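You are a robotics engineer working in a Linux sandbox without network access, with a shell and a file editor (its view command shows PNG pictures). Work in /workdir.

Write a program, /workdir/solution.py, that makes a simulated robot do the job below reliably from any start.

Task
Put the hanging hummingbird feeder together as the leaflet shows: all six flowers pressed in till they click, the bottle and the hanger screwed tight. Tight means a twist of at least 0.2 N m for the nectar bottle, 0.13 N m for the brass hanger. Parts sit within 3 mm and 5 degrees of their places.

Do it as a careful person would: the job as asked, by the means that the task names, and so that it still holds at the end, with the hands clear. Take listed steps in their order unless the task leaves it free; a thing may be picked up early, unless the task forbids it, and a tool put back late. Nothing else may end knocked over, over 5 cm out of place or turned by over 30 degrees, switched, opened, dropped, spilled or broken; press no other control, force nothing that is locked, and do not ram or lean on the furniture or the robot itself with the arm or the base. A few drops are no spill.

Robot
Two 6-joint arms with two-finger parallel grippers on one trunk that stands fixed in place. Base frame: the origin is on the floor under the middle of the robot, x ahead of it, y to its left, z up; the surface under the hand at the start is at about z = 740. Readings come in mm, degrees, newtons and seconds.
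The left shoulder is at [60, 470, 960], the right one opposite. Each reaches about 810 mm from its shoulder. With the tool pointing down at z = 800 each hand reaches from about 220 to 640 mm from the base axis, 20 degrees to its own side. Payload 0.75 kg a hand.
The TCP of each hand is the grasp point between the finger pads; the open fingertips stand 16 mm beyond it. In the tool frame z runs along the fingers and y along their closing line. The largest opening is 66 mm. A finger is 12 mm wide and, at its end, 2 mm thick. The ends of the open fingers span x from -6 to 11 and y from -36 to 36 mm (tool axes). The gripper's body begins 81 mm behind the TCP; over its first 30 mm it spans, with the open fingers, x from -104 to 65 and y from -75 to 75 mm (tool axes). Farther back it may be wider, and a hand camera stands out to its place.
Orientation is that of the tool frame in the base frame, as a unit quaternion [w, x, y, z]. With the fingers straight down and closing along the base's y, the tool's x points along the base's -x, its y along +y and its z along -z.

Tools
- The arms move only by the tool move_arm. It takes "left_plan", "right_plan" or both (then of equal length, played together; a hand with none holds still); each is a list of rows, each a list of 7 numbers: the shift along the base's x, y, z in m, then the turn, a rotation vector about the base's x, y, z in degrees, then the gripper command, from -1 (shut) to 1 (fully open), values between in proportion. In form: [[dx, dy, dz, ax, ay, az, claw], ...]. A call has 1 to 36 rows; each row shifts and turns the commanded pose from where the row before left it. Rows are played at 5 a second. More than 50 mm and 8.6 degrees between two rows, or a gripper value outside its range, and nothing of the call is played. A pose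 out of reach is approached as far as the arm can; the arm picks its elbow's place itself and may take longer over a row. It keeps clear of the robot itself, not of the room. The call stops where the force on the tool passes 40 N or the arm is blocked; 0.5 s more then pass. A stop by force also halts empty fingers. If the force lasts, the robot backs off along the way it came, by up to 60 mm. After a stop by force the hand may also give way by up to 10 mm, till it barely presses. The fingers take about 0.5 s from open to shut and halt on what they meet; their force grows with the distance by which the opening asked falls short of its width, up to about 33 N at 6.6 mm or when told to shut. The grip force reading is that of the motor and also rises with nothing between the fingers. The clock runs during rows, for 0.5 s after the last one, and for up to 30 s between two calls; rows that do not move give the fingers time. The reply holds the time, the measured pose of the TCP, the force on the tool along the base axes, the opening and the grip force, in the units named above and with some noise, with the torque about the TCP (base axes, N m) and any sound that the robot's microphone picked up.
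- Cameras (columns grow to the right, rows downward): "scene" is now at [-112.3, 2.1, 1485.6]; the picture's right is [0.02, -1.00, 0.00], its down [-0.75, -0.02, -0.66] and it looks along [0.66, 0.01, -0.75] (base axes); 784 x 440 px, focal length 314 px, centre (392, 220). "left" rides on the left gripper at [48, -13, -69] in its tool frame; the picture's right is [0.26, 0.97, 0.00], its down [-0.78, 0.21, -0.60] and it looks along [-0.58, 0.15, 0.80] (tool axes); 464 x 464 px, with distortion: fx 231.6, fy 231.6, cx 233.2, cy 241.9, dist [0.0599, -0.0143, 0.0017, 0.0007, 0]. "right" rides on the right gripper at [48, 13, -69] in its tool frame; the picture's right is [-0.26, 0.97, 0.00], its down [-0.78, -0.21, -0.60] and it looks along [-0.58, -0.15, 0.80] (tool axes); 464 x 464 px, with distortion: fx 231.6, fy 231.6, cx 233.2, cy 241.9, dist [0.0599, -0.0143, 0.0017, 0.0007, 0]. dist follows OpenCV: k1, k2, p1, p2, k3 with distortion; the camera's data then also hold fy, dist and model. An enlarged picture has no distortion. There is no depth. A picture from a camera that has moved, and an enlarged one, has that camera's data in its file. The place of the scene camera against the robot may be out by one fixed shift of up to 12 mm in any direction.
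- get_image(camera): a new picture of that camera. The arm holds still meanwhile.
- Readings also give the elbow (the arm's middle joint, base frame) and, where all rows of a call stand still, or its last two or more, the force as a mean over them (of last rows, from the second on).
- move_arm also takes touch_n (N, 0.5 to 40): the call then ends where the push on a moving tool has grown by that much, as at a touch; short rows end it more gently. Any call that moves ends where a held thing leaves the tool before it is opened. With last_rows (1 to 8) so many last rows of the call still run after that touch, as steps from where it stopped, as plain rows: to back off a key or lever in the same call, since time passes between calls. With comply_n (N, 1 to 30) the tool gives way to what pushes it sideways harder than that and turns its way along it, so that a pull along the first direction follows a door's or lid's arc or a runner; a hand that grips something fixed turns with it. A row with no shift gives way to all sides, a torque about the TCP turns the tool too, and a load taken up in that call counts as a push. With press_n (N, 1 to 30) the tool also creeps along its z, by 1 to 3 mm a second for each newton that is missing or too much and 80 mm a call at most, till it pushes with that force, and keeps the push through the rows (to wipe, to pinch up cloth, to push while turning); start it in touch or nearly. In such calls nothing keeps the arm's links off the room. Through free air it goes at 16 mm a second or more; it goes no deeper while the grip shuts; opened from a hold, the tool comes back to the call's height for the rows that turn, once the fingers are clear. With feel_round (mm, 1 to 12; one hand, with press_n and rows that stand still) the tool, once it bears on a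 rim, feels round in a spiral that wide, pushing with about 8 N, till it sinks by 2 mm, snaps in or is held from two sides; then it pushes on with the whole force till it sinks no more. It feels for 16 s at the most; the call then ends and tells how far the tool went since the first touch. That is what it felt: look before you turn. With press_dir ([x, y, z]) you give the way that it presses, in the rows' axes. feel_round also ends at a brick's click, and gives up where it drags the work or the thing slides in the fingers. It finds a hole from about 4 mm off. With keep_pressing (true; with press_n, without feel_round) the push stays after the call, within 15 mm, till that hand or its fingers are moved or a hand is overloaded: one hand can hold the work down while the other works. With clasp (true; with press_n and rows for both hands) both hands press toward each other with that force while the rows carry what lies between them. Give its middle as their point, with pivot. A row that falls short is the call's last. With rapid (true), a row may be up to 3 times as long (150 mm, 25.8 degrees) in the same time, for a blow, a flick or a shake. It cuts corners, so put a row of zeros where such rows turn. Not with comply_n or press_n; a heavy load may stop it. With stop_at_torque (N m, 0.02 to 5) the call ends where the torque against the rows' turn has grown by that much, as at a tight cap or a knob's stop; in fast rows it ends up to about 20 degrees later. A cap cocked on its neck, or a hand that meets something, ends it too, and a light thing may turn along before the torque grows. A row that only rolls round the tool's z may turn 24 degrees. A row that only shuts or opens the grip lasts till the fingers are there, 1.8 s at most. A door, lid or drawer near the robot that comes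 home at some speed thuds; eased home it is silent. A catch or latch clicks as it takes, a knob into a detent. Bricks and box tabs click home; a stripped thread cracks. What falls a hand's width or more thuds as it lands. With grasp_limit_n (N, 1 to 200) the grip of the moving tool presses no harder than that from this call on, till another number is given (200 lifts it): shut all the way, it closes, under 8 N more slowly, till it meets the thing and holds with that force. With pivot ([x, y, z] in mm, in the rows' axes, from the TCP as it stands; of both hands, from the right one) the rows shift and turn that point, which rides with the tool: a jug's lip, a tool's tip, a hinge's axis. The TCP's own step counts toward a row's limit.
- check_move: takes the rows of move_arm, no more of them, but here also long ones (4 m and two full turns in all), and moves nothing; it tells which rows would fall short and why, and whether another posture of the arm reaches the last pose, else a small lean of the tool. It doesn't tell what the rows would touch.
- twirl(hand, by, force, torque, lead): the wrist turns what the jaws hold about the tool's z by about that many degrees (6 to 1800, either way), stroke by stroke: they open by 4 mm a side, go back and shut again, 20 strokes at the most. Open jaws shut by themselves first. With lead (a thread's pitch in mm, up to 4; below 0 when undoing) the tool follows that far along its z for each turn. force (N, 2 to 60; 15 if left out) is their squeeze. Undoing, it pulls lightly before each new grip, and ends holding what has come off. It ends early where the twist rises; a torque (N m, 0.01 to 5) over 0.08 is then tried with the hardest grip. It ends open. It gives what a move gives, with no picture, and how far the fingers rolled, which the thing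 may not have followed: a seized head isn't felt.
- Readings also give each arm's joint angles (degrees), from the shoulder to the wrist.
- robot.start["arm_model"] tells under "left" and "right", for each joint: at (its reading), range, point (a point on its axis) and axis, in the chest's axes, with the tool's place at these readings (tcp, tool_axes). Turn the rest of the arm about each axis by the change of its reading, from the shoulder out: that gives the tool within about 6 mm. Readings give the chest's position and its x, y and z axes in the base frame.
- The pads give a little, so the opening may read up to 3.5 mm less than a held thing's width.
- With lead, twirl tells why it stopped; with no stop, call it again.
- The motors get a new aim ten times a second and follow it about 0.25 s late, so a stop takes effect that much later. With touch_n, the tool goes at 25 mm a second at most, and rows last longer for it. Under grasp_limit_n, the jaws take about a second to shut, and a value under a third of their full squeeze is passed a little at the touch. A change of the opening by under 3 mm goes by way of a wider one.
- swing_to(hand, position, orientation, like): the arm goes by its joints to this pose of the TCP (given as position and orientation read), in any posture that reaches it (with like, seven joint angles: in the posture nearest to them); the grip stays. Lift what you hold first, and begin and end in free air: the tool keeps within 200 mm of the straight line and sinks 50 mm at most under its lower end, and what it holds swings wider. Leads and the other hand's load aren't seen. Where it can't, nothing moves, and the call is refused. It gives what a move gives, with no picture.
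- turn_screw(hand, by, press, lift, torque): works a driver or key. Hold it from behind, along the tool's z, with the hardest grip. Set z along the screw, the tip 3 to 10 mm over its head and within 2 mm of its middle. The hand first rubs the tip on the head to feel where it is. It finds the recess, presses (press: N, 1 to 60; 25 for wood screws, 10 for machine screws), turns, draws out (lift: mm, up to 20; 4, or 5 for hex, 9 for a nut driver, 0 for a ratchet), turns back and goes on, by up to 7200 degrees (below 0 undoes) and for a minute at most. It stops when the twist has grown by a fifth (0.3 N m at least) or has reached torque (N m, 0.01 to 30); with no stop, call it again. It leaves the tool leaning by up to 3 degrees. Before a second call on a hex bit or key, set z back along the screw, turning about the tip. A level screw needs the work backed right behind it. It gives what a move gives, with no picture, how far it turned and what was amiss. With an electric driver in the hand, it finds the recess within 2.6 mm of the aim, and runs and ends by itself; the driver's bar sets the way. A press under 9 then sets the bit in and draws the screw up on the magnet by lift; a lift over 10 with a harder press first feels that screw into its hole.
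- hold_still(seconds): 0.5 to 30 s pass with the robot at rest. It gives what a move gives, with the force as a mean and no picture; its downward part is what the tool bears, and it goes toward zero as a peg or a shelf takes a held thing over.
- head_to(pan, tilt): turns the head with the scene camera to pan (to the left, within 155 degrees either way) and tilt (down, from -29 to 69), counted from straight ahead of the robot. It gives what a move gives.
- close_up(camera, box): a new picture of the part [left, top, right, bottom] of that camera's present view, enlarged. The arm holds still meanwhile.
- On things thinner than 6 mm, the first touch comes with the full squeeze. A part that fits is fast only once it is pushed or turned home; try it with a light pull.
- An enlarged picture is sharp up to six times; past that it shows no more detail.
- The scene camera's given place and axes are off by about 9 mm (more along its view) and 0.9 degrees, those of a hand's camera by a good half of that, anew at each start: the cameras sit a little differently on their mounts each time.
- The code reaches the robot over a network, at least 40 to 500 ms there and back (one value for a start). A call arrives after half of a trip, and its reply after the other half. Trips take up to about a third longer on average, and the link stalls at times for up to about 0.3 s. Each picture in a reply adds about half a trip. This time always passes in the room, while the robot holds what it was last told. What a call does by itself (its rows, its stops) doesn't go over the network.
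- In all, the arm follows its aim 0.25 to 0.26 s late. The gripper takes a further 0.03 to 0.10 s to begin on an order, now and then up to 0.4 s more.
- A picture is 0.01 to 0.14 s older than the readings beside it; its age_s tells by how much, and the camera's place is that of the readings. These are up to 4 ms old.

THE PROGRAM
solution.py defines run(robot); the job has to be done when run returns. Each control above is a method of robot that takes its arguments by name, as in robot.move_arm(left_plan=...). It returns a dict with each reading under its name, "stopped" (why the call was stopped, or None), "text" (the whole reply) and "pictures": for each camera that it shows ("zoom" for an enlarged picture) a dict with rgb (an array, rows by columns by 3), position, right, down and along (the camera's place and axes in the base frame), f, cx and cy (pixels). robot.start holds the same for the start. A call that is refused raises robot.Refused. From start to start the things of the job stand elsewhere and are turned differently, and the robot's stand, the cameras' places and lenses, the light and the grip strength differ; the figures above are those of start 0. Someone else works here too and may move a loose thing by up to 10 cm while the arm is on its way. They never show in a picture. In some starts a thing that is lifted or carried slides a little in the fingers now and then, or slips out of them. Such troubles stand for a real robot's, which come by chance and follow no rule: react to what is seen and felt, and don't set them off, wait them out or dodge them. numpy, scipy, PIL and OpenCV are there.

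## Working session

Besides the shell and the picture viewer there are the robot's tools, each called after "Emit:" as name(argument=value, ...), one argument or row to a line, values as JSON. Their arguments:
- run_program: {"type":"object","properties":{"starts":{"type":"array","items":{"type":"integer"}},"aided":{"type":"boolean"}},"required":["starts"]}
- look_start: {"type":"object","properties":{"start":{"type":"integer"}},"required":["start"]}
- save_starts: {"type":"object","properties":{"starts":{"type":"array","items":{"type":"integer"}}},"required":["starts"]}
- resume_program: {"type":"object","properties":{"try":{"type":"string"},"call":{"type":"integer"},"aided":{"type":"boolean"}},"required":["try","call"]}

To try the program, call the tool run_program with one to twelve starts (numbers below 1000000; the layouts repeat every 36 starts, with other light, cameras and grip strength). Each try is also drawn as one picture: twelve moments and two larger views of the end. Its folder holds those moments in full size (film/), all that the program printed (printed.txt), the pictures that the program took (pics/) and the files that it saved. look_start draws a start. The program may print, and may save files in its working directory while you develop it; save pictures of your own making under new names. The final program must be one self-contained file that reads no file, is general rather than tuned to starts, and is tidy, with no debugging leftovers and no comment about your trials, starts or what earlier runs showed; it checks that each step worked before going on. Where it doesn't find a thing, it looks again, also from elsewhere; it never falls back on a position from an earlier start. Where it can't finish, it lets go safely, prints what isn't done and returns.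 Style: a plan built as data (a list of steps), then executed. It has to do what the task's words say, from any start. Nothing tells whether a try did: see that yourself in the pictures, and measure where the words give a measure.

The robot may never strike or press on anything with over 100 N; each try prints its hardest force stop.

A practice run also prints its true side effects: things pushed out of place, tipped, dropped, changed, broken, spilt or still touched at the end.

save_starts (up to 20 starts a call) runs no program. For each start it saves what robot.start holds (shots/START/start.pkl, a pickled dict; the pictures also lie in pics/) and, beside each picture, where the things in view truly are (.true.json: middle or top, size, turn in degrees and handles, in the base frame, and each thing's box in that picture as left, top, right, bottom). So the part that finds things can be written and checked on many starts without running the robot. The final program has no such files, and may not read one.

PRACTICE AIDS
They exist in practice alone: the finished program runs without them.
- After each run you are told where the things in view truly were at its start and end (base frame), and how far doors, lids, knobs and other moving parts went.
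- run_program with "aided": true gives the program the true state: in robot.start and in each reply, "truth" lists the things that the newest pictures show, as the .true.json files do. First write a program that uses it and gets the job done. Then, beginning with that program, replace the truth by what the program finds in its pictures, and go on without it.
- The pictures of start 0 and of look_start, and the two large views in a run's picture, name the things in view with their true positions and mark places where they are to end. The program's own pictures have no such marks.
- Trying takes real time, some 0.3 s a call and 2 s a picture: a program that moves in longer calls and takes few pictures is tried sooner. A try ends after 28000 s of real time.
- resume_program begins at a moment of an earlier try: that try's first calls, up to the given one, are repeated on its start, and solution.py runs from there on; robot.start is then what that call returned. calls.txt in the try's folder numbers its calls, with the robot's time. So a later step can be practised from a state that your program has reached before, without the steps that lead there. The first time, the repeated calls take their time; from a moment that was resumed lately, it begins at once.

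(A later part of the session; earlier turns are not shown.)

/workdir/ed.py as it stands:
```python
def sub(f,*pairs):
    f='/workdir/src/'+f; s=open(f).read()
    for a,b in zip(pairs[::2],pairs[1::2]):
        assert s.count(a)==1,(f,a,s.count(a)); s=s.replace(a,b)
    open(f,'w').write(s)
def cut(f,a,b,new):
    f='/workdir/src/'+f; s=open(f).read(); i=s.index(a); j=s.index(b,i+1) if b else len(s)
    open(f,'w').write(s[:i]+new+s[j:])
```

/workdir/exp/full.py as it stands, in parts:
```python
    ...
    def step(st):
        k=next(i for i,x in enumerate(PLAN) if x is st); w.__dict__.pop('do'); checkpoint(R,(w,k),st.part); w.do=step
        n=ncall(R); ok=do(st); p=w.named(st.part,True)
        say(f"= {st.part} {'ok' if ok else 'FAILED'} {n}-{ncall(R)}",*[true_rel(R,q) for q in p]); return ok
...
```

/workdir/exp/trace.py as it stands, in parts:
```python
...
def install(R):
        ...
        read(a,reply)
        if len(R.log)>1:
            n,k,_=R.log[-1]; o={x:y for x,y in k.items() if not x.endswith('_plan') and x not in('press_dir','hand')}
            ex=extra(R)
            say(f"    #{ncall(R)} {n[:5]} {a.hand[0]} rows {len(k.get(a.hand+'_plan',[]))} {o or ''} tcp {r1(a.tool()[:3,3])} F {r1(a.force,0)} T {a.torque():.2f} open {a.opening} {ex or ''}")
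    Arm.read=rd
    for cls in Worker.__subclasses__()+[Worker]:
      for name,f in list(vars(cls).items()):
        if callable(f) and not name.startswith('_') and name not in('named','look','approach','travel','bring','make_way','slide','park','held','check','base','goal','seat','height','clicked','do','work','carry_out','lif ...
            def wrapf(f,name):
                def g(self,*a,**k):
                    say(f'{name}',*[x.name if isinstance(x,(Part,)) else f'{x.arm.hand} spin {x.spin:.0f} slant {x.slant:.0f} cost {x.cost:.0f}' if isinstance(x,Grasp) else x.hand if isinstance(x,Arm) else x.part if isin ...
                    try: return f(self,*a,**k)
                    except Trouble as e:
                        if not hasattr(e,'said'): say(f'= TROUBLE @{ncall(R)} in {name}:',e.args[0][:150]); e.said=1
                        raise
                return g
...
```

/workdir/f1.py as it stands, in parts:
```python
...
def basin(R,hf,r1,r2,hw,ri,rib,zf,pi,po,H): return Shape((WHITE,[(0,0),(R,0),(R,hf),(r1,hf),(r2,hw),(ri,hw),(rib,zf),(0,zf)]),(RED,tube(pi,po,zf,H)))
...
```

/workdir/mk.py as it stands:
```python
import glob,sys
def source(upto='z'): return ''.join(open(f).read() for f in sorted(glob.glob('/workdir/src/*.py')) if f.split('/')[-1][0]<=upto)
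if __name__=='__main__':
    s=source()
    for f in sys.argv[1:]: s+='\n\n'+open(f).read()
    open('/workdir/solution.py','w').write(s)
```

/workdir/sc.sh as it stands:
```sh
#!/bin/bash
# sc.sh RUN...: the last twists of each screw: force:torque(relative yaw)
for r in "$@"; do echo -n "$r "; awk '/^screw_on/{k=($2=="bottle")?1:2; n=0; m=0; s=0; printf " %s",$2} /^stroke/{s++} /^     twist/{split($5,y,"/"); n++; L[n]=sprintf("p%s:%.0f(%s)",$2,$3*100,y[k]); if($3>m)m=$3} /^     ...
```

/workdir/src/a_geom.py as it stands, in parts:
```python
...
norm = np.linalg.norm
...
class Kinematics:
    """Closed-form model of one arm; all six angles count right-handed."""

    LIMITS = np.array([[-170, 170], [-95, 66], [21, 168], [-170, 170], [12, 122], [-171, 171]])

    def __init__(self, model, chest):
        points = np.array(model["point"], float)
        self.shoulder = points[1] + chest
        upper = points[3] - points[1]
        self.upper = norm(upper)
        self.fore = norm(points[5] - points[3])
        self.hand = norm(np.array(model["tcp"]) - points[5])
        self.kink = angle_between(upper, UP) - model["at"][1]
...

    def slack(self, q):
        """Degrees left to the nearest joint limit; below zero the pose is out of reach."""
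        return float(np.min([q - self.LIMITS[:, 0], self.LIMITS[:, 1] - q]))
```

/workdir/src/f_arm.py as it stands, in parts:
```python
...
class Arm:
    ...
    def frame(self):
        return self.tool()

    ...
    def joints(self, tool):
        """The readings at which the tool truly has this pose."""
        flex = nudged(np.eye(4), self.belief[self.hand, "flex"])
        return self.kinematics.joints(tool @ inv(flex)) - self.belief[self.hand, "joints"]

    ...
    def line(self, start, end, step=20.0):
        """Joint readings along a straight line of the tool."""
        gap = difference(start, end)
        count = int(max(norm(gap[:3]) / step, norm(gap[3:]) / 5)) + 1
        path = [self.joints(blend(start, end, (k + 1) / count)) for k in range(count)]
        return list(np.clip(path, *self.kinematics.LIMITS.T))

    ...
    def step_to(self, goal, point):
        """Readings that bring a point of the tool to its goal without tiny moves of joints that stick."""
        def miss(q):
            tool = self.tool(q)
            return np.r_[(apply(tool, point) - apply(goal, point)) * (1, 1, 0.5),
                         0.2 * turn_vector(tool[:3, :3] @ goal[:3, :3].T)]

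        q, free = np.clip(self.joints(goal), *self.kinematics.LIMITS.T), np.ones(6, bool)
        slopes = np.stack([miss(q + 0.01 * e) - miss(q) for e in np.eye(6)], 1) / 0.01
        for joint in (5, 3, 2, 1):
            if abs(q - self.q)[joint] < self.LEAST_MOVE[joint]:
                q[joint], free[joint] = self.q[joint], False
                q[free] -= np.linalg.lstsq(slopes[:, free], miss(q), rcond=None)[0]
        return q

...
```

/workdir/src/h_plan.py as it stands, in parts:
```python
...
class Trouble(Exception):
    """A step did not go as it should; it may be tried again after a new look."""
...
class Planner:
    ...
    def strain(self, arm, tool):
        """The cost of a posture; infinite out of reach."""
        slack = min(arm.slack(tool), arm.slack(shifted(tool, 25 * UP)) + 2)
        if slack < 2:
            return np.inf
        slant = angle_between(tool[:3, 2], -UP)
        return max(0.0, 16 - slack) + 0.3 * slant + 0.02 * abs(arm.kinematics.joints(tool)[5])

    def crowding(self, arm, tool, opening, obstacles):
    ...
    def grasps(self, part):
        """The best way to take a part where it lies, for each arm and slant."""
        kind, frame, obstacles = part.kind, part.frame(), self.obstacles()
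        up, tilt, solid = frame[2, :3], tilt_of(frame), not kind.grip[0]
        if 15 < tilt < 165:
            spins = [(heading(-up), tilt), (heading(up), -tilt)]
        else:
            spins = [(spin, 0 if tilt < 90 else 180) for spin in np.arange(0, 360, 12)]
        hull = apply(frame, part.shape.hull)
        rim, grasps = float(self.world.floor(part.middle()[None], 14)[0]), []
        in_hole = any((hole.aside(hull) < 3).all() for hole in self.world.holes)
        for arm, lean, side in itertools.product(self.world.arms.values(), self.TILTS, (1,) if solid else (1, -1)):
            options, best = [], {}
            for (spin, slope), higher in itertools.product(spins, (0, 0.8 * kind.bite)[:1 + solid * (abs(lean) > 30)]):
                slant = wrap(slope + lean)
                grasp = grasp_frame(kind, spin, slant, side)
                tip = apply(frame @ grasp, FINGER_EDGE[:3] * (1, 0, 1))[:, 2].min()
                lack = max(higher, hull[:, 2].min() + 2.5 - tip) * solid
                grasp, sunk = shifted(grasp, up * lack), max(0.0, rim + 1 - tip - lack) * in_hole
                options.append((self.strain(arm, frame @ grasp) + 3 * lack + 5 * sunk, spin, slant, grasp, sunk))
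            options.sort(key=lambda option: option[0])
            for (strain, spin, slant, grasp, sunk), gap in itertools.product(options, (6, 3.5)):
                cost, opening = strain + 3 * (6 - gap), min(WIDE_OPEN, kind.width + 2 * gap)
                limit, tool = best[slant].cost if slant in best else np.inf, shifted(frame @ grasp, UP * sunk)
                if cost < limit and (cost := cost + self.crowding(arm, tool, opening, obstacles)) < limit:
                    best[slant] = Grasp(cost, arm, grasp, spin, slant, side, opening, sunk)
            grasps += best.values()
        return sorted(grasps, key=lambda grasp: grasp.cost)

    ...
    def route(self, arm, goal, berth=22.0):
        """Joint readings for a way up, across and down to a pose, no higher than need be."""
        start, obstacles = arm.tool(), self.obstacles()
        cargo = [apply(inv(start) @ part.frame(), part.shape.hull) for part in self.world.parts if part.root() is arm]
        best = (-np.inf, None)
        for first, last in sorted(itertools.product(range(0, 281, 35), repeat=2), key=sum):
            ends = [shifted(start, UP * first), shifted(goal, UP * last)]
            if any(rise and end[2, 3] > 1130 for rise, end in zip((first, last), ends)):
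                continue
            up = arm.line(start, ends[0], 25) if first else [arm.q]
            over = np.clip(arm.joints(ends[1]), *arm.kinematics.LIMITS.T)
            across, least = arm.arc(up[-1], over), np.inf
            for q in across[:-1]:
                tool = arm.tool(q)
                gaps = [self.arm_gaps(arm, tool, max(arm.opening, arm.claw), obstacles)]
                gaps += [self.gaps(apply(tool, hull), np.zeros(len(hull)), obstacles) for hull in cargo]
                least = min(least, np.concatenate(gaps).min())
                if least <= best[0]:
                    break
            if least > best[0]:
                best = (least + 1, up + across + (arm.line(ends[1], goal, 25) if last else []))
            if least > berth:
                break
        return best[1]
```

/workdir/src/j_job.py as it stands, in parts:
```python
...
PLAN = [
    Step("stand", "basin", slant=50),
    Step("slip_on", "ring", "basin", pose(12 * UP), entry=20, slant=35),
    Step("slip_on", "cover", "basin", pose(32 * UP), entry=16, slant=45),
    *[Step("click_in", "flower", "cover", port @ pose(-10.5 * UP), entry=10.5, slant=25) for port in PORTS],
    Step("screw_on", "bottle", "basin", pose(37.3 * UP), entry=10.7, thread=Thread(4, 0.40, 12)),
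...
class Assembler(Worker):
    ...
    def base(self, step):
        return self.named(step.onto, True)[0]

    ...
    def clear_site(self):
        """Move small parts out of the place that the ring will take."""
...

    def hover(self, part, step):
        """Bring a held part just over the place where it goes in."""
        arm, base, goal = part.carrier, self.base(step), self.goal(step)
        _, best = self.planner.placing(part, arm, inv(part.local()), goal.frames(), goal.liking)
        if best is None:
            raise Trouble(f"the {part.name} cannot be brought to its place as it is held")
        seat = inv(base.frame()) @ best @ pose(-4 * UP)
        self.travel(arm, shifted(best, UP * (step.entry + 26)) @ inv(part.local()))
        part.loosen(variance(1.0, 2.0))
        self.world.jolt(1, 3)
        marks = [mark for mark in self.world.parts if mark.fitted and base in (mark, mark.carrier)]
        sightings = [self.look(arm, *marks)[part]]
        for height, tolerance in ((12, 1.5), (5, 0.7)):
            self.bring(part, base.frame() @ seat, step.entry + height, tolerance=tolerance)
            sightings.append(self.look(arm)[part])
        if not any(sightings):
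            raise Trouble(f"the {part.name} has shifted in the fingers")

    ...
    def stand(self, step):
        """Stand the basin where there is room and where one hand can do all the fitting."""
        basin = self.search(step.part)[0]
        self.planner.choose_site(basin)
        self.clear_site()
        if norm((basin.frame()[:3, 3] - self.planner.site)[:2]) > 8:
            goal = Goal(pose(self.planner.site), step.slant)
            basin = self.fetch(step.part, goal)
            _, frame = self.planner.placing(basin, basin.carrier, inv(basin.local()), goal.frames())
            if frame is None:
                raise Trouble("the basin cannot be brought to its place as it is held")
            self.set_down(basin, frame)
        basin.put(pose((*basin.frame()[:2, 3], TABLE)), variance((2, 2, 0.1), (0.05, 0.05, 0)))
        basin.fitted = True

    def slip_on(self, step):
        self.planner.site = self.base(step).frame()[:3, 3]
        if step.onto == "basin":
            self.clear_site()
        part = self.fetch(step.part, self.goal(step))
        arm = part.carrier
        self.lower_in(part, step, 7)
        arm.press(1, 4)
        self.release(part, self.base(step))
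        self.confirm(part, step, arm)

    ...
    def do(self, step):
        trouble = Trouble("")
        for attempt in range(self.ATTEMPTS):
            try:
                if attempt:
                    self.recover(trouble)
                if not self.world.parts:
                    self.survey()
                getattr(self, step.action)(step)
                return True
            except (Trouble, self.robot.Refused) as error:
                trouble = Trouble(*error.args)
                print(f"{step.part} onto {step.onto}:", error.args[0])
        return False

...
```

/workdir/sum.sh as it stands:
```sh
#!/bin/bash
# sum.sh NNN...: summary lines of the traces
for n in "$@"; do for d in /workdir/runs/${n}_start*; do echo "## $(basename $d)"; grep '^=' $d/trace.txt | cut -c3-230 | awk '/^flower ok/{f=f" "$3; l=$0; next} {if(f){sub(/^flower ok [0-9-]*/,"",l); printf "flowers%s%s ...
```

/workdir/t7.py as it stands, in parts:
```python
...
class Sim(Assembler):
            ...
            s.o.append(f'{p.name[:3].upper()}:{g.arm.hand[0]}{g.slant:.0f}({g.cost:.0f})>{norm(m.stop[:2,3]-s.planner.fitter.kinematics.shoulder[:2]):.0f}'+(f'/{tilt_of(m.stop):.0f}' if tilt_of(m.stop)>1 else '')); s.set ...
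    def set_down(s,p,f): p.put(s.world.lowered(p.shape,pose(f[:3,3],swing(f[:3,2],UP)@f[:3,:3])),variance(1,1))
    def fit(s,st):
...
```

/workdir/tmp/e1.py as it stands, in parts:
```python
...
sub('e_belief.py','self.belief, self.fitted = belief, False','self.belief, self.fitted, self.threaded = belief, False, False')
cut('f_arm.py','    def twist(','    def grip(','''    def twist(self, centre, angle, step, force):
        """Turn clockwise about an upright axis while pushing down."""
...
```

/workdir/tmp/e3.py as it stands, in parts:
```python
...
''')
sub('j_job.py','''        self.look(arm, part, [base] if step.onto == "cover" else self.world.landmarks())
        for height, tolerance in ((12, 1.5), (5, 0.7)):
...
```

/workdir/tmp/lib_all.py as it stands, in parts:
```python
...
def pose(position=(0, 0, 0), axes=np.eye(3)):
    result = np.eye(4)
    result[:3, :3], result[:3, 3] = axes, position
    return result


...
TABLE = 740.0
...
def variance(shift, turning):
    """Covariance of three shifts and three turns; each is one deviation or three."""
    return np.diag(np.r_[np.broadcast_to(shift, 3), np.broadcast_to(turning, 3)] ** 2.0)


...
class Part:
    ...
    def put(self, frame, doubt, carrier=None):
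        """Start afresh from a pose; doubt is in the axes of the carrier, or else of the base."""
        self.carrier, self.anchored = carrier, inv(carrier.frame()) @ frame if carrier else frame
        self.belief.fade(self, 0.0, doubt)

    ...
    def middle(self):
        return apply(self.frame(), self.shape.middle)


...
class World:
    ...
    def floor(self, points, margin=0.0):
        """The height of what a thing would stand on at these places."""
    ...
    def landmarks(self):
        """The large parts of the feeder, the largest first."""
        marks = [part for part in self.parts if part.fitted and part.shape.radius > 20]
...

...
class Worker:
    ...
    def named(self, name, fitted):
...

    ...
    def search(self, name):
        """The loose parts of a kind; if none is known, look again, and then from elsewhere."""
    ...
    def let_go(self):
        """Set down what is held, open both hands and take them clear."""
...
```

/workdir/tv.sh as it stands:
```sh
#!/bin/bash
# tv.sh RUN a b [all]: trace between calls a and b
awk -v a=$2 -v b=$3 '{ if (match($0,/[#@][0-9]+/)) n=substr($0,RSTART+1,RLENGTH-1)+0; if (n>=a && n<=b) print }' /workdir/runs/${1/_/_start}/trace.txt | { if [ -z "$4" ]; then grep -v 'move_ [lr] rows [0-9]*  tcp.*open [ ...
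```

```bash
cd /workdir && cat > tmp/e.py <<'EOF'
from ed import *
sub('a_geom.py','''    LIMITS = np.array([[-170, 170], [-95, 66], [21, 168], [-170, 170], [12, 122], [-171, 171]])
''','''    LIMITS = np.array([[-174, 174], [-99, 70], [17, 172], [-174, 174], [8, 126], [-175, 175]])
''','''    def slack(self, q):
        """Degrees''','''    def limited(self, q):
        return np.clip(q, self.LIMITS[:, 0] + 0.5, self.LIMITS[:, 1] - 0.5)

    def slack(self, q):
        """Degrees''')
sub('f_arm.py','list(np.clip(path, *self.kinematics.LIMITS.T))','list(self.kinematics.limited(path))',
 'np.clip(self.joints(goal), *self.kinematics.LIMITS.T)','self.kinematics.limited(self.joints(goal))')
sub('h_plan.py','np.clip(arm.joints(ends[1]), *arm.kinematics.LIMITS.T)','arm.kinematics.limited(arm.joints(ends[1]))',
'''        if slack < 2:
            return np.inf
''','''        if slack < 0.5:
            return np.inf
''','''        return max(0.0, 16 - slack) + 0.3 * slant + 0.02 * abs(arm.kinematics.joints(tool)[5])
''','''        roll = abs(arm.kinematics.joints(tool)[5])
        return max(0.0, 20 - slack) + 15 * max(0.0, 6 - slack) + 0.3 * slant + 0.02 * roll
''','''itertools.product(spins, (0, 0.8 * kind.bite)[:1 + solid * (abs(lean) > 30)]):''','''itertools.product(spins, raises):''',
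'''            options, best = [], {}
''','''            options, best = [], {}
            raises = kind.bite * np.array([0, 0.8, 1.6])[:1 + solid * ((abs(lean) > 30) + (abs(lean) > 40))]
''')
sub('j_job.py','''    def slip_on(self, step):
        self.planner.site = self.base(step).frame()[:3, 3]
        if step.onto == "basin":
            self.clear_site()
        part''','''    def slip_on(self, step):
        self.keep_site()
        part''','''    def hover(self, part, step):''','''    def keep_site(self):
        """Follow a feeder that was moved; a basin that is still bare is stood anew."""
        basin, *others = sorted(self.world.landmarks(), key=lambda part: part.name != "basin")
        if not others and norm((basin.frame()[:3, 3] - self.planner.site)[:2]) > 30:
            self.let_go()
            basin.fitted = False
            self.stand(PLAN[0])
        self.planner.site = self.named("basin", True)[0].frame()[:3, 3]
        if not others:
            self.clear_site()

    def hover(self, part, step):''',
'''            except (Trouble, self.robot.Refused) as error:
                trouble = Trouble(*error.args)
                print(f"{step.part} onto {step.onto}:", error.args[0])''','''            except Trouble as error:
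                trouble = error
            except (self.robot.Refused, ValueError, IndexError) as error:
                trouble = Trouble(repr(error))
            print(f"{step.part} onto {step.onto}:", trouble.args[0])''')
EOF
cat ed.py; PYTHONPATH=. python3 tmp/e.py; nproc; free -g | head -2
```

```text
def sub(f,*pairs):
    f='/workdir/src/'+f; s=open(f).read()
    for a,b in zip(pairs[::2],pairs[1::2]):
        assert s.count(a)==1,(f,a,s.count(a)); s=s.replace(a,b)
    open(f,'w').write(s)
def cut(f,a,b,new):
    f='/workdir/src/'+f; s=open(f).read(); i=s.index(a); j=s.index(b,i+1) if b else len(s)
    open(f,'w').write(s[:i]+new+s[j:])
2
               total        used        free      shared  buff/cache   available
Mem:               3           0           3           0           0           3
```

```bash
cd /workdir && cat > tmp/e.py <<'EOF'
from ed import *
cut('j_job.py','    def keep_site(self):','    def hover(self, part, step):','''    def keep_site(self):
        """Follow a feeder that was moved; a basin that is still bare is stood anew."""
        fitted = [part for part in self.world.parts if part.fitted]
        if len(fitted) < 2 and all(norm((part.middle() - self.planner.site)[:2]) > 30 for part in fitted):
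            self.let_go()
            self.stand(PLAN[0])
        self.planner.site = self.named("basin", True)[0].frame()[:3, 3]
        if len(fitted) < 2:
            self.clear_site()

''')
sub('j_job.py','''        basin = self.search(step.part)[0]
''','''        for basin in self.named(step.part, True):
            basin.fitted = False
        basin = self.search(step.part)[0]
''','''        basin.put(pose((*basin.frame()[:2, 3], TABLE)), variance((2, 2, 0.1), (0.05, 0.05, 0)))
''','''        foot = basin.frame()[:3, 3]
        basin.put(pose((*foot[:2], *self.world.floor(foot[None]))), variance((2, 2, 0.1), (0.05, 0.05, 0)))
''')
EOF
PYTHONPATH=. python3 tmp/e.py; python3 -c "import dv"; sed -i 's/    def set_down(s,p,f)/    def let_go(s): pass\n    def set_down(s,p,f)/' t7.py; python3 t7.py 0 1 12 | cut -c1-330; sed -i "s/'clear_site','fetch'/'clear_site','keep_site','fetch'/" exp/trace.py; python3 mk.py exp/trace.py exp/full.py
```

```text
0 [573. 163.] l [469. 194.] bas:l12(17) rin:l0(3) cov:l0(18) flo:l0(5) flo:l-24(52) FLO:r-34(18)>474 flo:l0(4) FLO:r12(6)>464 flo:l0(5) FLO:r0(1)>516 flo:l0(7) FLO:r0(1)>516 flo:l0(5) BOT:r0(6)>484 bot:l0(12) MOA:r-34(34)>450 moa:l0(1) HAN:r49(106)>474 han:l0(13) 64s
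1 [554. 301.] l [554. 301.] rin:l0(3) cov:l0(11) flo:l0(5) flo:l0(3) flo:l-24(65) FLO:r34(25)>488 flo:l0(5) flo:l-24(90) FLO:r0(1)>483 flo:l0(6) BOT:l49(31)>400 bot:l0(12) MOA:r0(8)>483 moa:l0(2) HAN:l-34(33)>471 han:l0(13) 54s
12 [397. 337.] l [361. 362.] bas:l0(0) rin:l0(3) cov:l0(8) flo:l0(4) FLO:l47(2)>471 flo:l0(3) flo:l-24(51) flo:l-24(80) flo:l24(54) flo:l-24(51) BOT:l-66(14)>451 bot:l0(11) moa:l12(28) HAN:r0(4)>468 han:l0(11) 49s
```

Emit:
run_program(
  starts=[0,3,12,15,7,8],
  aided=true,
)

```text
start 0: the program ran to its end; ended at 266 s after 144 calls; force stops 0; side effects: none; picture: runs/026_start0/film.png
truly, at the start (base frame, mm): feeder basin middle [573.0, 163.0, 764.0], turned 83.0 degrees; perch ring middle [468.0, 419.0, 763.0], turned -66.0 degrees; feeder cover middle [384.0, 26.0, 757.0], turned 88.0 degrees; ant moat middle [673.0, -162.0, 753.0], turned 109.0 degrees; feeder flower middle [368.0, 146.0, 749.0], turned 33.0 degrees; feeder flower middle [331.0, -237.0, 749.0], turned -9.0 degrees; feeder flower middle [427.0, -122.0, 758.0], turned -4.0 degrees; feeder flower middle [288.0, -191.0, 749.0], turned -166.0 degrees; feeder flower middle [427.0, -78.0, 758.0], turned 158.0 degrees; feeder flower middle [453.0, -271.0, 749.0], turned -78.0 degrees; nectar bottle middle [511.0, -120.0, 830.0], turned -3.0 degrees; brass hanger middle [675.0, -80.0, 761.0], turned -23.0 degrees; right feeder parts board middle [460.0, -105.0, 752.0], turned -90.0 degrees
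truly, at the end (base frame, mm): feeder basin middle [454.0, 663.0, 764.0], turned 129.0 degrees; perch ring middle [498.0, 173.0, 744.0], turned -91.0 degrees; feeder cover middle [384.0, 26.0, 757.0], turned 88.0 degrees; ant moat middle [673.0, -162.0, 753.0], turned 109.0 degrees; feeder flower middle [368.0, 146.0, 749.0], turned 33.0 degrees; feeder flower middle [331.0, -237.0, 749.0], turned -9.0 degrees; feeder flower middle [427.0, -122.0, 758.0], turned -4.0 degrees; feeder flower middle [288.0, -191.0, 749.0], turned -166.0 degrees; feeder flower middle [427.0, -78.0, 758.0], turned 158.0 degrees; feeder flower middle [453.0, -271.0, 749.0], turned -78.0 degrees; nectar bottle middle [511.0, -120.0, 830.0], turned -3.0 degrees; brass hanger middle [675.0, -80.0, 761.0], turned -23.0 degrees; left feeder parts board middle [468.0, 419.0, 749.0], turned -66.0 degrees
basin onto table: the left arm was stopped: stopped in row 5 (left hand): the arm was blocked; the commanded pose is now the measured one
while setting the basin down: the left arm was stopped: stopped in row 7 (left hand): the arm was blocked; the commanded pose is now the measured one
ring onto basin: the basin is not where it was
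ring onto basin: the basin is not where it was
ring onto basin: the basin is not where it was
ring onto basin: the basin is not where it was
ring onto basin: the basin is not where it was

start 3: the program ran to its end; ended at 953 s after 455 calls; force stops 0; side effects: none; picture: runs/026_start3/film.png
truly, at the start (base frame, mm): feeder basin middle [429.0, 295.0, 764.0], turned -100.0 degrees; perch ring middle [349.0, 539.0, 763.0], turned -84.0 degrees; feeder cover middle [290.0, 101.0, 758.0], turned -112.0 degrees; ant moat middle [590.0, 33.0, 753.0], turned -21.0 degrees; feeder flower middle [294.0, -176.0, 749.0], turned -90.0 degrees; feeder flower middle [415.0, 138.0, 749.0], turned 90.0 degrees; feeder flower middle [386.0, -20.0, 758.0], turned -175.0 degrees; feeder flower middle [465.0, 128.0, 749.0], turned -138.0 degrees; feeder flower middle [284.0, 212.0, 749.0], turned -159.0 degrees; feeder flower middle [321.0, -14.0, 758.0], turned -159.0 degrees; nectar bottle middle [407.0, -85.0, 830.0], turned -49.0 degrees; brass hanger middle [532.0, -104.0, 750.0], turned -84.0 degrees; right feeder parts board middle [360.0, -5.0, 752.0], turned -90.0 degrees; left feeder parts board middle [349.0, 539.0, 749.0], turned -84.0 degrees; feeder leaflet middle [763.0, 209.0, 873.0], turned -85.0 degrees
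truly, at the end (base frame, mm): feeder basin middle [432.0, 280.0, 764.0], turned -137.0 degrees; perch ring middle [432.0, 279.0, 756.0], turned -157.0 degrees; feeder cover middle [432.0, 280.0, 781.0], turned -116.0 degrees; ant moat middle [431.0, 280.0, 913.0], turned -138.0 degrees; feeder flower middle [451.0, 319.0, 776.0], turned -133.0 degrees; feeder flower middle [388.0, 276.0, 776.0], turned 145.0 degrees; feeder flower middle [457.0, 244.0, 777.0], turned -118.0 degrees; feeder flower middle [413.0, 240.0, 776.0], turned 6.0 degrees; feeder flower middle [407.0, 316.0, 776.0], turned -176.0 degrees; feeder flower middle [476.0, 283.0, 776.0], turned -57.0 degrees; nectar bottle middle [432.0, 280.0, 858.0], turned 92.0 degrees; brass hanger middle [532.0, -104.0, 750.0], turned -84.0 degrees; left feeder parts board middle [349.0, 539.0, 749.0], turned -84.0 degrees
hanger onto bottle: the hanger is out of reach
hanger onto bottle: the hanger is out of reach
hanger onto bottle: the hanger is out of reach
hanger onto bottle: the hanger is out of reach
hanger onto bottle: the hanger is out of reach

start 12: the program ran to its end; ended at 1069 s after 566 calls; force stops 0; side effects: none; picture: runs/026_start12/film.png
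truly, at the start (base frame, mm): feeder basin middle [397.0, 337.0, 764.0], turned 88.0 degrees; perch ring middle [453.0, 581.0, 763.0], turned -96.0 degrees; feeder cover middle [353.0, 127.0, 758.0], turned -180.0 degrees; ant moat middle [487.0, 13.0, 762.0], turned 109.0 degrees; feeder flower middle [395.0, -95.0, 749.0], turned -139.0 degrees; feeder flower middle [582.0, 67.0, 749.0], turned -122.0 degrees; feeder flower middle [355.0, 33.0, 757.0], turned 22.0 degrees; feeder flower middle [264.0, -137.0, 749.0], turned 107.0 degrees; feeder flower middle [491.0, -56.0, 758.0], turned -38.0 degrees; feeder flower middle [385.0, 222.0, 749.0], turned 117.0 degrees; nectar bottle middle [501.0, 264.0, 769.0], turned 173.0 degrees; brass hanger middle [335.0, -111.0, 761.0], turned 56.0 degrees; right feeder parts board middle [394.0, 56.0, 752.0], turned -94.0 degrees; left feeder parts board middle [453.0, 581.0, 749.0], turned -96.0 degrees
truly, at the end (base frame, mm): feeder basin middle [340.0, 334.0, 764.0], turned 29.0 degrees; perch ring middle [341.0, 334.0, 756.0], turned 175.0 degrees; feeder cover middle [340.0, 334.0, 781.0], turned 156.0 degrees; ant moat middle [340.0, 334.0, 913.0], turned 116.0 degrees; feeder flower middle [380.0, 317.0, 776.0], turned -71.0 degrees; feeder flower middle [305.0, 308.0, 776.0], turned 135.0 degrees; feeder flower middle [300.0, 352.0, 776.0], turned 90.0 degrees; feeder flower middle [376.0, 360.0, 776.0], turned -110.0 degrees; feeder flower middle [345.0, 291.0, 776.0], turned 61.0 degrees; feeder flower middle [335.0, 378.0, 776.0], turned 70.0 degrees; nectar bottle middle [340.0, 334.0, 858.0], turned 35.0 degrees; brass hanger middle [340.0, 334.0, 947.0], turned -162.0 degrees; left feeder parts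 board middle [453.0, 581.0, 749.0], turned -96.0 degrees

start 15: the program ran to its end; ended at 1265 s after 584 calls; force stops 0; side effects: none; picture: runs/026_start15/film.png
truly, at the start (base frame, mm): feeder basin middle [436.0, 331.0, 764.0], turned -163.0 degrees; perch ring middle [438.0, 555.0, 763.0], turned -91.0 degrees; feeder cover middle [354.0, 95.0, 758.0], turned -90.0 degrees; ant moat middle [504.0, 27.0, 762.0], turned 149.0 degrees; feeder flower middle [456.0, -52.0, 758.0], turned -63.0 degrees; feeder flower middle [534.0, 112.0, 758.0], turned -175.0 degrees; feeder flower middle [328.0, -97.0, 749.0], turned 61.0 degrees; feeder flower middle [262.0, 193.0, 749.0], turned 159.0 degrees; feeder flower middle [256.0, -40.0, 749.0], turned -94.0 degrees; feeder flower middle [498.0, 215.0, 749.0], turned -75.0 degrees; nectar bottle middle [571.0, 211.0, 821.0], turned 7.0 degrees; brass hanger middle [258.0, 82.0, 761.0], turned -86.0 degrees; right feeder parts board middle [410.0, 45.0, 752.0], turned -90.0 degrees; left feeder parts board middle [438.0, 555.0, 749.0], turned -91.0 degrees; red sock middle [645.0, -153.0, 748.0], its own corners (two of the hem, then the upper outer ends) [[503.0, -121.0, 752.0], [639.0, -219.0, 748.0], [796.0, -141.0, 751.0], [768.0, -92.0, 756.0]], the middle of its top edge [616.0, -149.0, 746.0], 100% lying open; red sock middle [645.0, -149.0, 742.0], its own corners (two of the hem, then the upper outer ends) [[502.0, -117.0, 744.0], [639.0, -216.0, 742.0], [797.0, -138.0, 743.0], [767.0, -86.0, 745.0]], the middle of its top edge [616.0, -145.0, 741.0], 100% lying open
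truly, at the end (base frame, mm): feeder basin middle [413.0, 299.0, 764.0], turned 128.0 degrees; perch ring middle [414.0, 299.0, 756.0], turned 156.0 degrees; feeder cover middle [414.0, 299.0, 781.0], turned -129.0 degrees; ant moat middle [414.0, 299.0, 913.0], turned -33.0 degrees; feeder flower middle [387.0, 265.0, 776.0], turned -163.0 degrees; feeder flower middle [371.0, 306.0, 776.0], turned -27.0 degrees; feeder flower middle [458.0, 293.0, 776.0], turned 149.0 degrees; feeder flower middle [398.0, 340.0, 776.0], turned 139.0 degrees; feeder flower middle [430.0, 258.0, 776.0], turned -162.0 degrees; feeder flower middle [442.0, 334.0, 776.0], turned -52.0 degrees; nectar bottle middle [413.0, 299.0, 858.0], turned 59.0 degrees; brass hanger middle [413.0, 299.0, 947.0], turned -130.0 degrees; left feeder parts board middle [438.0, 555.0, 749.0], turned -91.0 degrees

start 7: the program ran to its end; ended at 1196 s after 615 calls; force stops 0; side effects: none; picture: runs/026_start7/film.png
truly, at the start (base frame, mm): feeder basin middle [403.0, 221.0, 764.0], turned 178.0 degrees; perch ring middle [387.0, 484.0, 763.0], turned -80.0 degrees; feeder cover middle [354.0, -5.0, 758.0], turned -90.0 degrees; ant moat middle [624.0, 193.0, 753.0], turned 47.0 degrees; feeder flower middle [472.0, -108.0, 758.0], turned -14.0 degrees; feeder flower middle [261.0, -39.0, 749.0], turned -97.0 degrees; feeder flower middle [287.0, 184.0, 749.0], turned 45.0 degrees; feeder flower middle [426.0, -192.0, 749.0], turned 51.0 degrees; feeder flower middle [358.0, -183.0, 748.0], turned 23.0 degrees; feeder flower middle [253.0, 40.0, 749.0], turned -7.0 degrees; nectar bottle middle [575.0, 31.0, 821.0], turned -7.0 degrees; brass hanger middle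 [608.0, -41.0, 761.0], turned 67.0 degrees; right feeder parts board middle [410.0, -55.0, 752.0], turned -90.0 degrees; left feeder parts board middle [387.0, 484.0, 749.0], turned -80.0 degrees
truly, at the end (base frame, mm): feeder basin middle [407.0, 225.0, 764.0], turned 146.0 degrees; perch ring middle [408.0, 224.0, 756.0], turned -153.0 degrees; feeder cover middle [408.0, 225.0, 781.0], turned -92.0 degrees; ant moat middle [408.0, 225.0, 913.0], turned 34.0 degrees; feeder flower middle [407.0, 181.0, 776.0], turned 157.0 degrees; feeder flower middle [369.0, 204.0, 776.0], turned 84.0 degrees; feeder flower middle [410.0, 269.0, 776.0], turned -11.0 degrees; feeder flower middle [445.0, 201.0, 776.0], turned -114.0 degrees; feeder flower middle [447.0, 245.0, 776.0], turned 96.0 degrees; feeder flower middle [371.0, 248.0, 776.0], turned 110.0 degrees; nectar bottle middle [407.0, 225.0, 858.0], turned 124.0 degrees; brass hanger middle [407.0, 225.0, 947.0], turned -85.0 degrees; left feeder parts board middle [387.0, 484.0, 749.0], turned -80.0 degrees

start 8: the program ran to its end; ended at 1045 s after 430 calls; force stops 0; side effects: none; picture: runs/026_start8/film.png
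truly, at the start (base frame, mm): feeder basin middle [432.0, 111.0, 764.0], turned 170.0 degrees; perch ring middle [517.0, 333.0, 763.0], turned -91.0 degrees; feeder cover middle [404.0, -155.0, 758.0], turned -90.0 degrees; ant moat middle [518.0, -246.0, 762.0], turned -169.0 degrees; feeder flower middle [618.0, -248.0, 749.0], turned -131.0 degrees; feeder flower middle [326.0, -346.0, 749.0], turned 94.0 degrees; feeder flower middle [297.0, 33.0, 749.0], turned 148.0 degrees; feeder flower middle [393.0, -351.0, 749.0], turned 82.0 degrees; feeder flower middle [467.0, -340.0, 749.0], turned 41.0 degrees; feeder flower middle [302.0, -240.0, 749.0], turned 121.0 degrees; nectar bottle middle [628.0, -137.0, 821.0], turned -45.0 degrees; brass hanger middle [416.0, -25.0, 761.0], turned 163.0 degrees; right feeder parts board middle [460.0, -205.0, 752.0], turned -90.0 degrees; left feeder parts board middle [517.0, 333.0, 749.0], turned -91.0 degrees
truly, at the end (base frame, mm): feeder basin middle [433.0, 115.0, 764.0], turned 170.0 degrees; perch ring middle [434.0, 117.0, 756.0], turned -122.0 degrees; feeder cover middle [433.0, 116.0, 781.0], turned 11.0 degrees; ant moat middle [518.0, -246.0, 762.0], turned -169.0 degrees; feeder flower middle [462.0, 83.0, 776.0], turned -72.0 degrees; feeder flower middle [404.0, 149.0, 776.0], turned 135.0 degrees; feeder flower middle [390.0, 107.0, 776.0], turned -153.0 degrees; feeder flower middle [447.0, 157.0, 776.0], turned 54.0 degrees; feeder flower middle [476.0, 124.0, 776.0], turned -84.0 degrees; feeder flower middle [419.0, 74.0, 776.0], turned 45.0 degrees; nectar bottle middle [709.0, -73.0, 769.0], turned -14.0 degrees; brass hanger middle [416.0, -25.0, 761.0], turned 163.0 degrees
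cover onto basin: the right arm was stopped: stopped in row 5 (right hand): the held thing left the tool; the commanded pose is now the measured one
bottle onto basin: the bottle has shifted in the fingers
bottle onto basin: the bottle is out of reach
bottle onto basin: the bottle is out of reach
bottle onto basin: the bottle is out of reach
bottle onto basin: the bottle is out of reach
```

```bash
cd /workdir; ./sum.sh 026 | cut -c1-700; ./sc.sh 026_12 026_15 026_7 026_3; ./tv.sh 026_0 20 62
```

```text
## 026_start0
TROUBLE @37 in set_down: the left arm was stopped: stopped in row 5 (left hand): the arm was blocked; the commanded pose is now the measured one
TROUBLE @40 in set_down: the left arm was stopped: stopped in row 7 (left hand): the arm was blocked; the commanded pose is now the measured one
basin ok 0-73 r0z764t0; TROUBLE @86 in hover: the basin is not where it was
TROUBLE @97 in hover: the basin is not where it was
TROUBLE @108 in hover: the basin is not where it was
TROUBLE @119 in hover: the basin is not where it was
TROUBLE @130 in hover: the basin is not where it was
ring FAILED 73-130
left ['ring', 'cover', 'flower', 'flower', 'flower', 'flower', 'flower', 'flower', 'bottle', 'moat', 'hanger'] cpu 52
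## 026_start12
basin ok 0-43 r0z764t0; ring ok 43-66 r1z756t0; cover ok 66-91 r1z781t0; flowers 91-115 115-139 139-163 163-188 188-214 214-242 r45z776t0 r44z776t0 r44z776t0 r44z776t0 r45z776t0 r43z776t0; bottle ok 242-372 r0z858t0; moat ok 372-399 r1z913t0; hanger ok 399-560 r0z947t0; left [] cpu 180
## 026_start15
basin ok 0-23 r0z764t0; ring ok 23-66 r1z756t0; cover ok 66-93 r1z781t0; flowers 93-128 128-150 150-176 176-203 203-231 231-258 r44z776t0 r45z776t0 r45z776t0 r43z776t0 r44z776t0 r44z776t0; bottle ok 258-395 r0z858t0; moat ok 395-422 r1z913t0; hanger ok 422-579 r0z947t0; left [] cpu 183
## 026_start3
basin ok 0-23 r0z764t0; ring ok 23-49 r1z756t0; cover ok 49-76 r1z781t0; flowers 76-101 101-123 123-149 149-173 173-199 199-246 r43z776t0 r45z776t0 r45z776t0 r44z776t0 r45z776t0 r43z777t0; bottle ok 246-383 r0z858t0; moat ok 383-410 r1z913t0; TROUBLE @410 in screw_on: the hanger is out of reach
TROUBLE @423 in screw_on: the hanger is out of reach
TROUBLE @433 in screw_on: the hanger is out of reach
TROUBLE @443 in screw_on: the hanger is out of reach
TROUBLE @453 in screw_on: the hanger is out of reach
hanger FAILED 410-453
left ['hanger'] cpu 178
## 026_start7
basin ok 0-23 r0z764t0; ring ok 23-51 r1z756t0; cover ok 51-74 r0z781t0; flowers 74-98 98-121 121-146 146-190 190-238 238-288 r44z776t0 r43z776t0 r45z776t0 r44z776t0 r45z776t0 r45z776t0; bottle ok 288-427 r0z858t0; moat ok 427-455 r0z913t0; hanger ok 455-610 r0z947t0; left [] cpu 200
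## 026_start8
basin ok 0-23 r0z764t0; ring ok 23-51 r1z756t0; TROUBLE @64 in slip_on: the right arm was stopped: stopped in row 5 (right hand): the held thing left the tool; the commanded pose is now the measured one
cover ok 51-102 r0z781t0; flowers 102-131 131-165 165-201 201-245 245-288 288-330 r44z776t0 r45z776t0 r43z776t0 r45z776t0 r44z776t0 r43z776t0; TROUBLE @372 in hover: the bottle has shifted in the fingers
TROUBLE @395 in screw_on: the bottle is out of reach
TROUBLE @408 in screw_on: the bottle is out of reach
TROUBLE @418 in screw_on: the bottle is out of reach
TROUBLE @428 in screw_on: the bottle is out of reach
bottle FAILED 330-428
left ['bottle', 'moat', 'hanger'] cpu 190
026_12  bottle 4s max 0.51 p9:10(47) p3:7(15) p3:43(6) p9:51(6) -> 7; hanger 5s max 0.62 p8:7(174) p3:39(169) p8:15(165) p10:62(163) -> 163;
026_15  bottle 4s max 0.60 p9:8(335) p3:-1(303) p3:44(294) p9:60(292) -> 292; hanger 5s max 0.43 p3:7(235) p3:5(203) p3:43(176) p8:42(171) -> 171;
026_7  bottle 4s max 0.49 p3:11(6) p9:10(356) p3:27(338) p9:49(338) -> 337; hanger 5s max 0.30 p3:6(190) p3:11(161) p8:17(159) p10:30(152) -> 151;
026_3  bottle 4s max 0.59 p9:27(255) p12:6(247) p3:45(229) p9:59(229) -> 229; hanger hanger hanger hanger hanger
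look#21 r BOT COV moa HAN FLO FLO FLO
look#23 r BOT COV HAN FLO FLO FLO FLO FLO FLO
stand basin @23
pick basin left spin 336 slant 12 cost 10 @23
look#26 l BAS
bas [4.6,-3.4,-0] tilt 0.1/0
look#28 l BAS
bas [4.5,-3.2,-0.1] tilt 0.1/0
look#36 l BAS*
bas [4.2,-4,-1.2] tilt 2.9/3
set_down basin @36
#37 l rows 27 tcp [569.1,168.2,802.7] F [1,-0,-4] T -0.03 open 32.2 stopped in row 5: the arm was blocked
= TROUBLE @37 in set_down: the left arm was stopped in row 5 (left hand): the arm was blocked; the commanded pose is now the measured one
recover @37
let_go @37
put_away basin @37
look#39 l BAS*
bas [4.9,-3.3,-0.9] tilt 6.7/7
set_down basin @39
#40 l rows 9 tcp [541.5,173.6,786.6] F [-6,3,-4] T -0.01 open 32.2 stopped in row 7: the arm was blocked
= TROUBLE @40 in set_down: the left arm was stopped in row 7 (left hand): the arm was blocked; the commanded pose is now the measured one
#41 l rows 36 {p: 2} tcp [542.4,173.3,786.5] F [-3,1,-1] T -0.04 open 32.2 
survey @45
look#54 s RIN BOT COV MOA HAN FLO FLO FLO FLO FLO FLO
rin [6.1,-1.3,-0] tilt 0.1/0 | bot [1.6,-2.5,-0.8] tilt 0.3/0 | cov [3.6,-2.1,-0.1] tilt 6.8/7 | moa [-3.9,-1.7,-0] tilt 180.0/0
stand basin @54
pick basin left spin 336 slant 0 cost 6 @54
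look#56 l BAS
bas [5.3,-2.3,-0] tilt 0.2/0
look#58 l BAS
bas [5.2,-2.3,-0.1] tilt 0.2/0
```

```bash
cd /workdir && ./tv.sh 026_0 33 41 all; ./tv.sh 026_0 62 98 | head -50; cat lk.py | head -20; python3 lk.py 026_0:36,39,73,86,96
```

```text
#33 l rows 3 tcp [578.9,159.1,786.4] F [-6,3,0] T -0.01 open 45.0 
#34 l rows 2 tcp [579.1,158.8,786.3] F [-2,2,4] T 0.04 open 32.2 
#35 l rows 5 tcp [571.8,164.1,793.8] F [6,-3,-8] T 0.03 open 32.2 
look#36 l BAS*
bas [4.2,-4,-1.2] tilt 2.9/3
set_down basin @36
#37 l rows 27 tcp [569.1,168.2,802.7] F [1,-0,-4] T -0.03 open 32.2 stopped in row 5: the arm was blocked
= TROUBLE @37 in set_down: the left arm was stopped in row 5 (left hand): the arm was blocked; the commanded pose is now the measured one
recover @37
let_go @37
put_away basin @37
#38 l rows 4 tcp [565.5,169.8,809.9] F [0,0,-7] T 0.02 open 32.2 
look#39 l BAS*
bas [4.9,-3.3,-0.9] tilt 6.7/7
set_down basin @39
#40 l rows 9 tcp [541.5,173.6,786.6] F [-6,3,-4] T -0.01 open 32.2 stopped in row 7: the arm was blocked
= TROUBLE @40 in set_down: the left arm was stopped in row 7 (left hand): the arm was blocked; the commanded pose is now the measured one
#41 l rows 36 {p: 2} tcp [542.4,173.3,786.5] F [-3,1,-1] T -0.04 open 32.2 
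look#66 l BAS*
bas [5,-2.4,-0.2] tilt 1.3/1
set_down basin @66
look#68 l BAS*
bas [8.7,-0.3,0.3] tilt 0.4/0
release basin @70
look#73 l BAS
bas [8.6,0.6,-0.1] tilt 0.2/0
= basin ok 0-73 r0z764t0
CHECKPOINT 73 ring
slip_on ring @73
pick ring left spin 12 slant 0 cost 3 @73
look#75 l RIN BAS
rin [6.8,-1.2,0] tilt 0.4/0
look#77 l RIN bas
rin [6.8,-1.4,-0.5] tilt 0.4/0
look#84 l RIN* bas
rin [6.3,-1.7,-2.5] tilt 1.9/1
lower_in ring @84
hover ring @84
look#86 l RIN* bas
rin [8.1,-0.5,-1.3] tilt 1.2/2 | bas [-45.5,-25.8,-0] tilt 0.0/0
= TROUBLE @86 in hover: the basin is not where it was
recover @86
survey @86
look#95 s BOT bas COV MOA HAN FLO FLO FLO FLO FLO FLO
bot [1.8,-2.5,-0.8] tilt 0.3/0 | bas [-45.5,-25.8,-0] tilt 0.0/0 | cov [3.7,-2.1,-0.2] tilt 6.8/7 | moa [-3.9,-1.7,-0] tilt 179.9/0
slip_on ring @95
lower_in ring @95
hover ring @95
look#97 l RIN* bas
rin [7.8,0.1,-1.9] tilt 1.0/1 | bas [-45.5,-25.8,-0] tilt 0.0/0
= TROUBLE @97 in hover: the basin is not where it was
recover @97
survey @97
import sys,cv2,glob,numpy as np
# lk.py RUN:n,n,.. ...  -> tmp/m.png ; a trailing z crops the middle
ims=[]
for a in sys.argv[1:]:
    r,ns=a.split(':'); r=r.replace('_','_start')
    for n in ns.split(','):
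        z=n.endswith('z'); n=int(n.rstrip('z'))
        f=min(glob.glob(f'runs/{r}/look*.jpg'),key=lambda f:abs(int(f[-8:-4])-n)); im=cv2.imread(f); h,w=im.shape[:2]
        if z: im=im[110:330,135:355].copy(); cv2.putText(im,f[-8:-4],(2,12),0,.4,(255,255,255),1)
        ims.append(cv2.resize(im,(400,400),interpolation=cv2.INTER_AREA if not z else cv2.INTER_CUBIC) if w<500 else cv2.resize(im[60:800,300:1800],(800,400),interpolation=cv2.INTER_AREA))
rows=[[]]
for im in ims:
    if sum(i.shape[1] for i in rows[-1])+im.shape[1]>1600: rows.append([])
    rows[-1].append(im)
W=max(sum(i.shape[1] for i in r) for r in rows)
cv2.imwrite('tmp/m.png',np.vstack([np.pad(np.hstack(r),((0,0),(0,W-sum(i.shape[1] for i in r)),(0,0))) for r in rows]))
```

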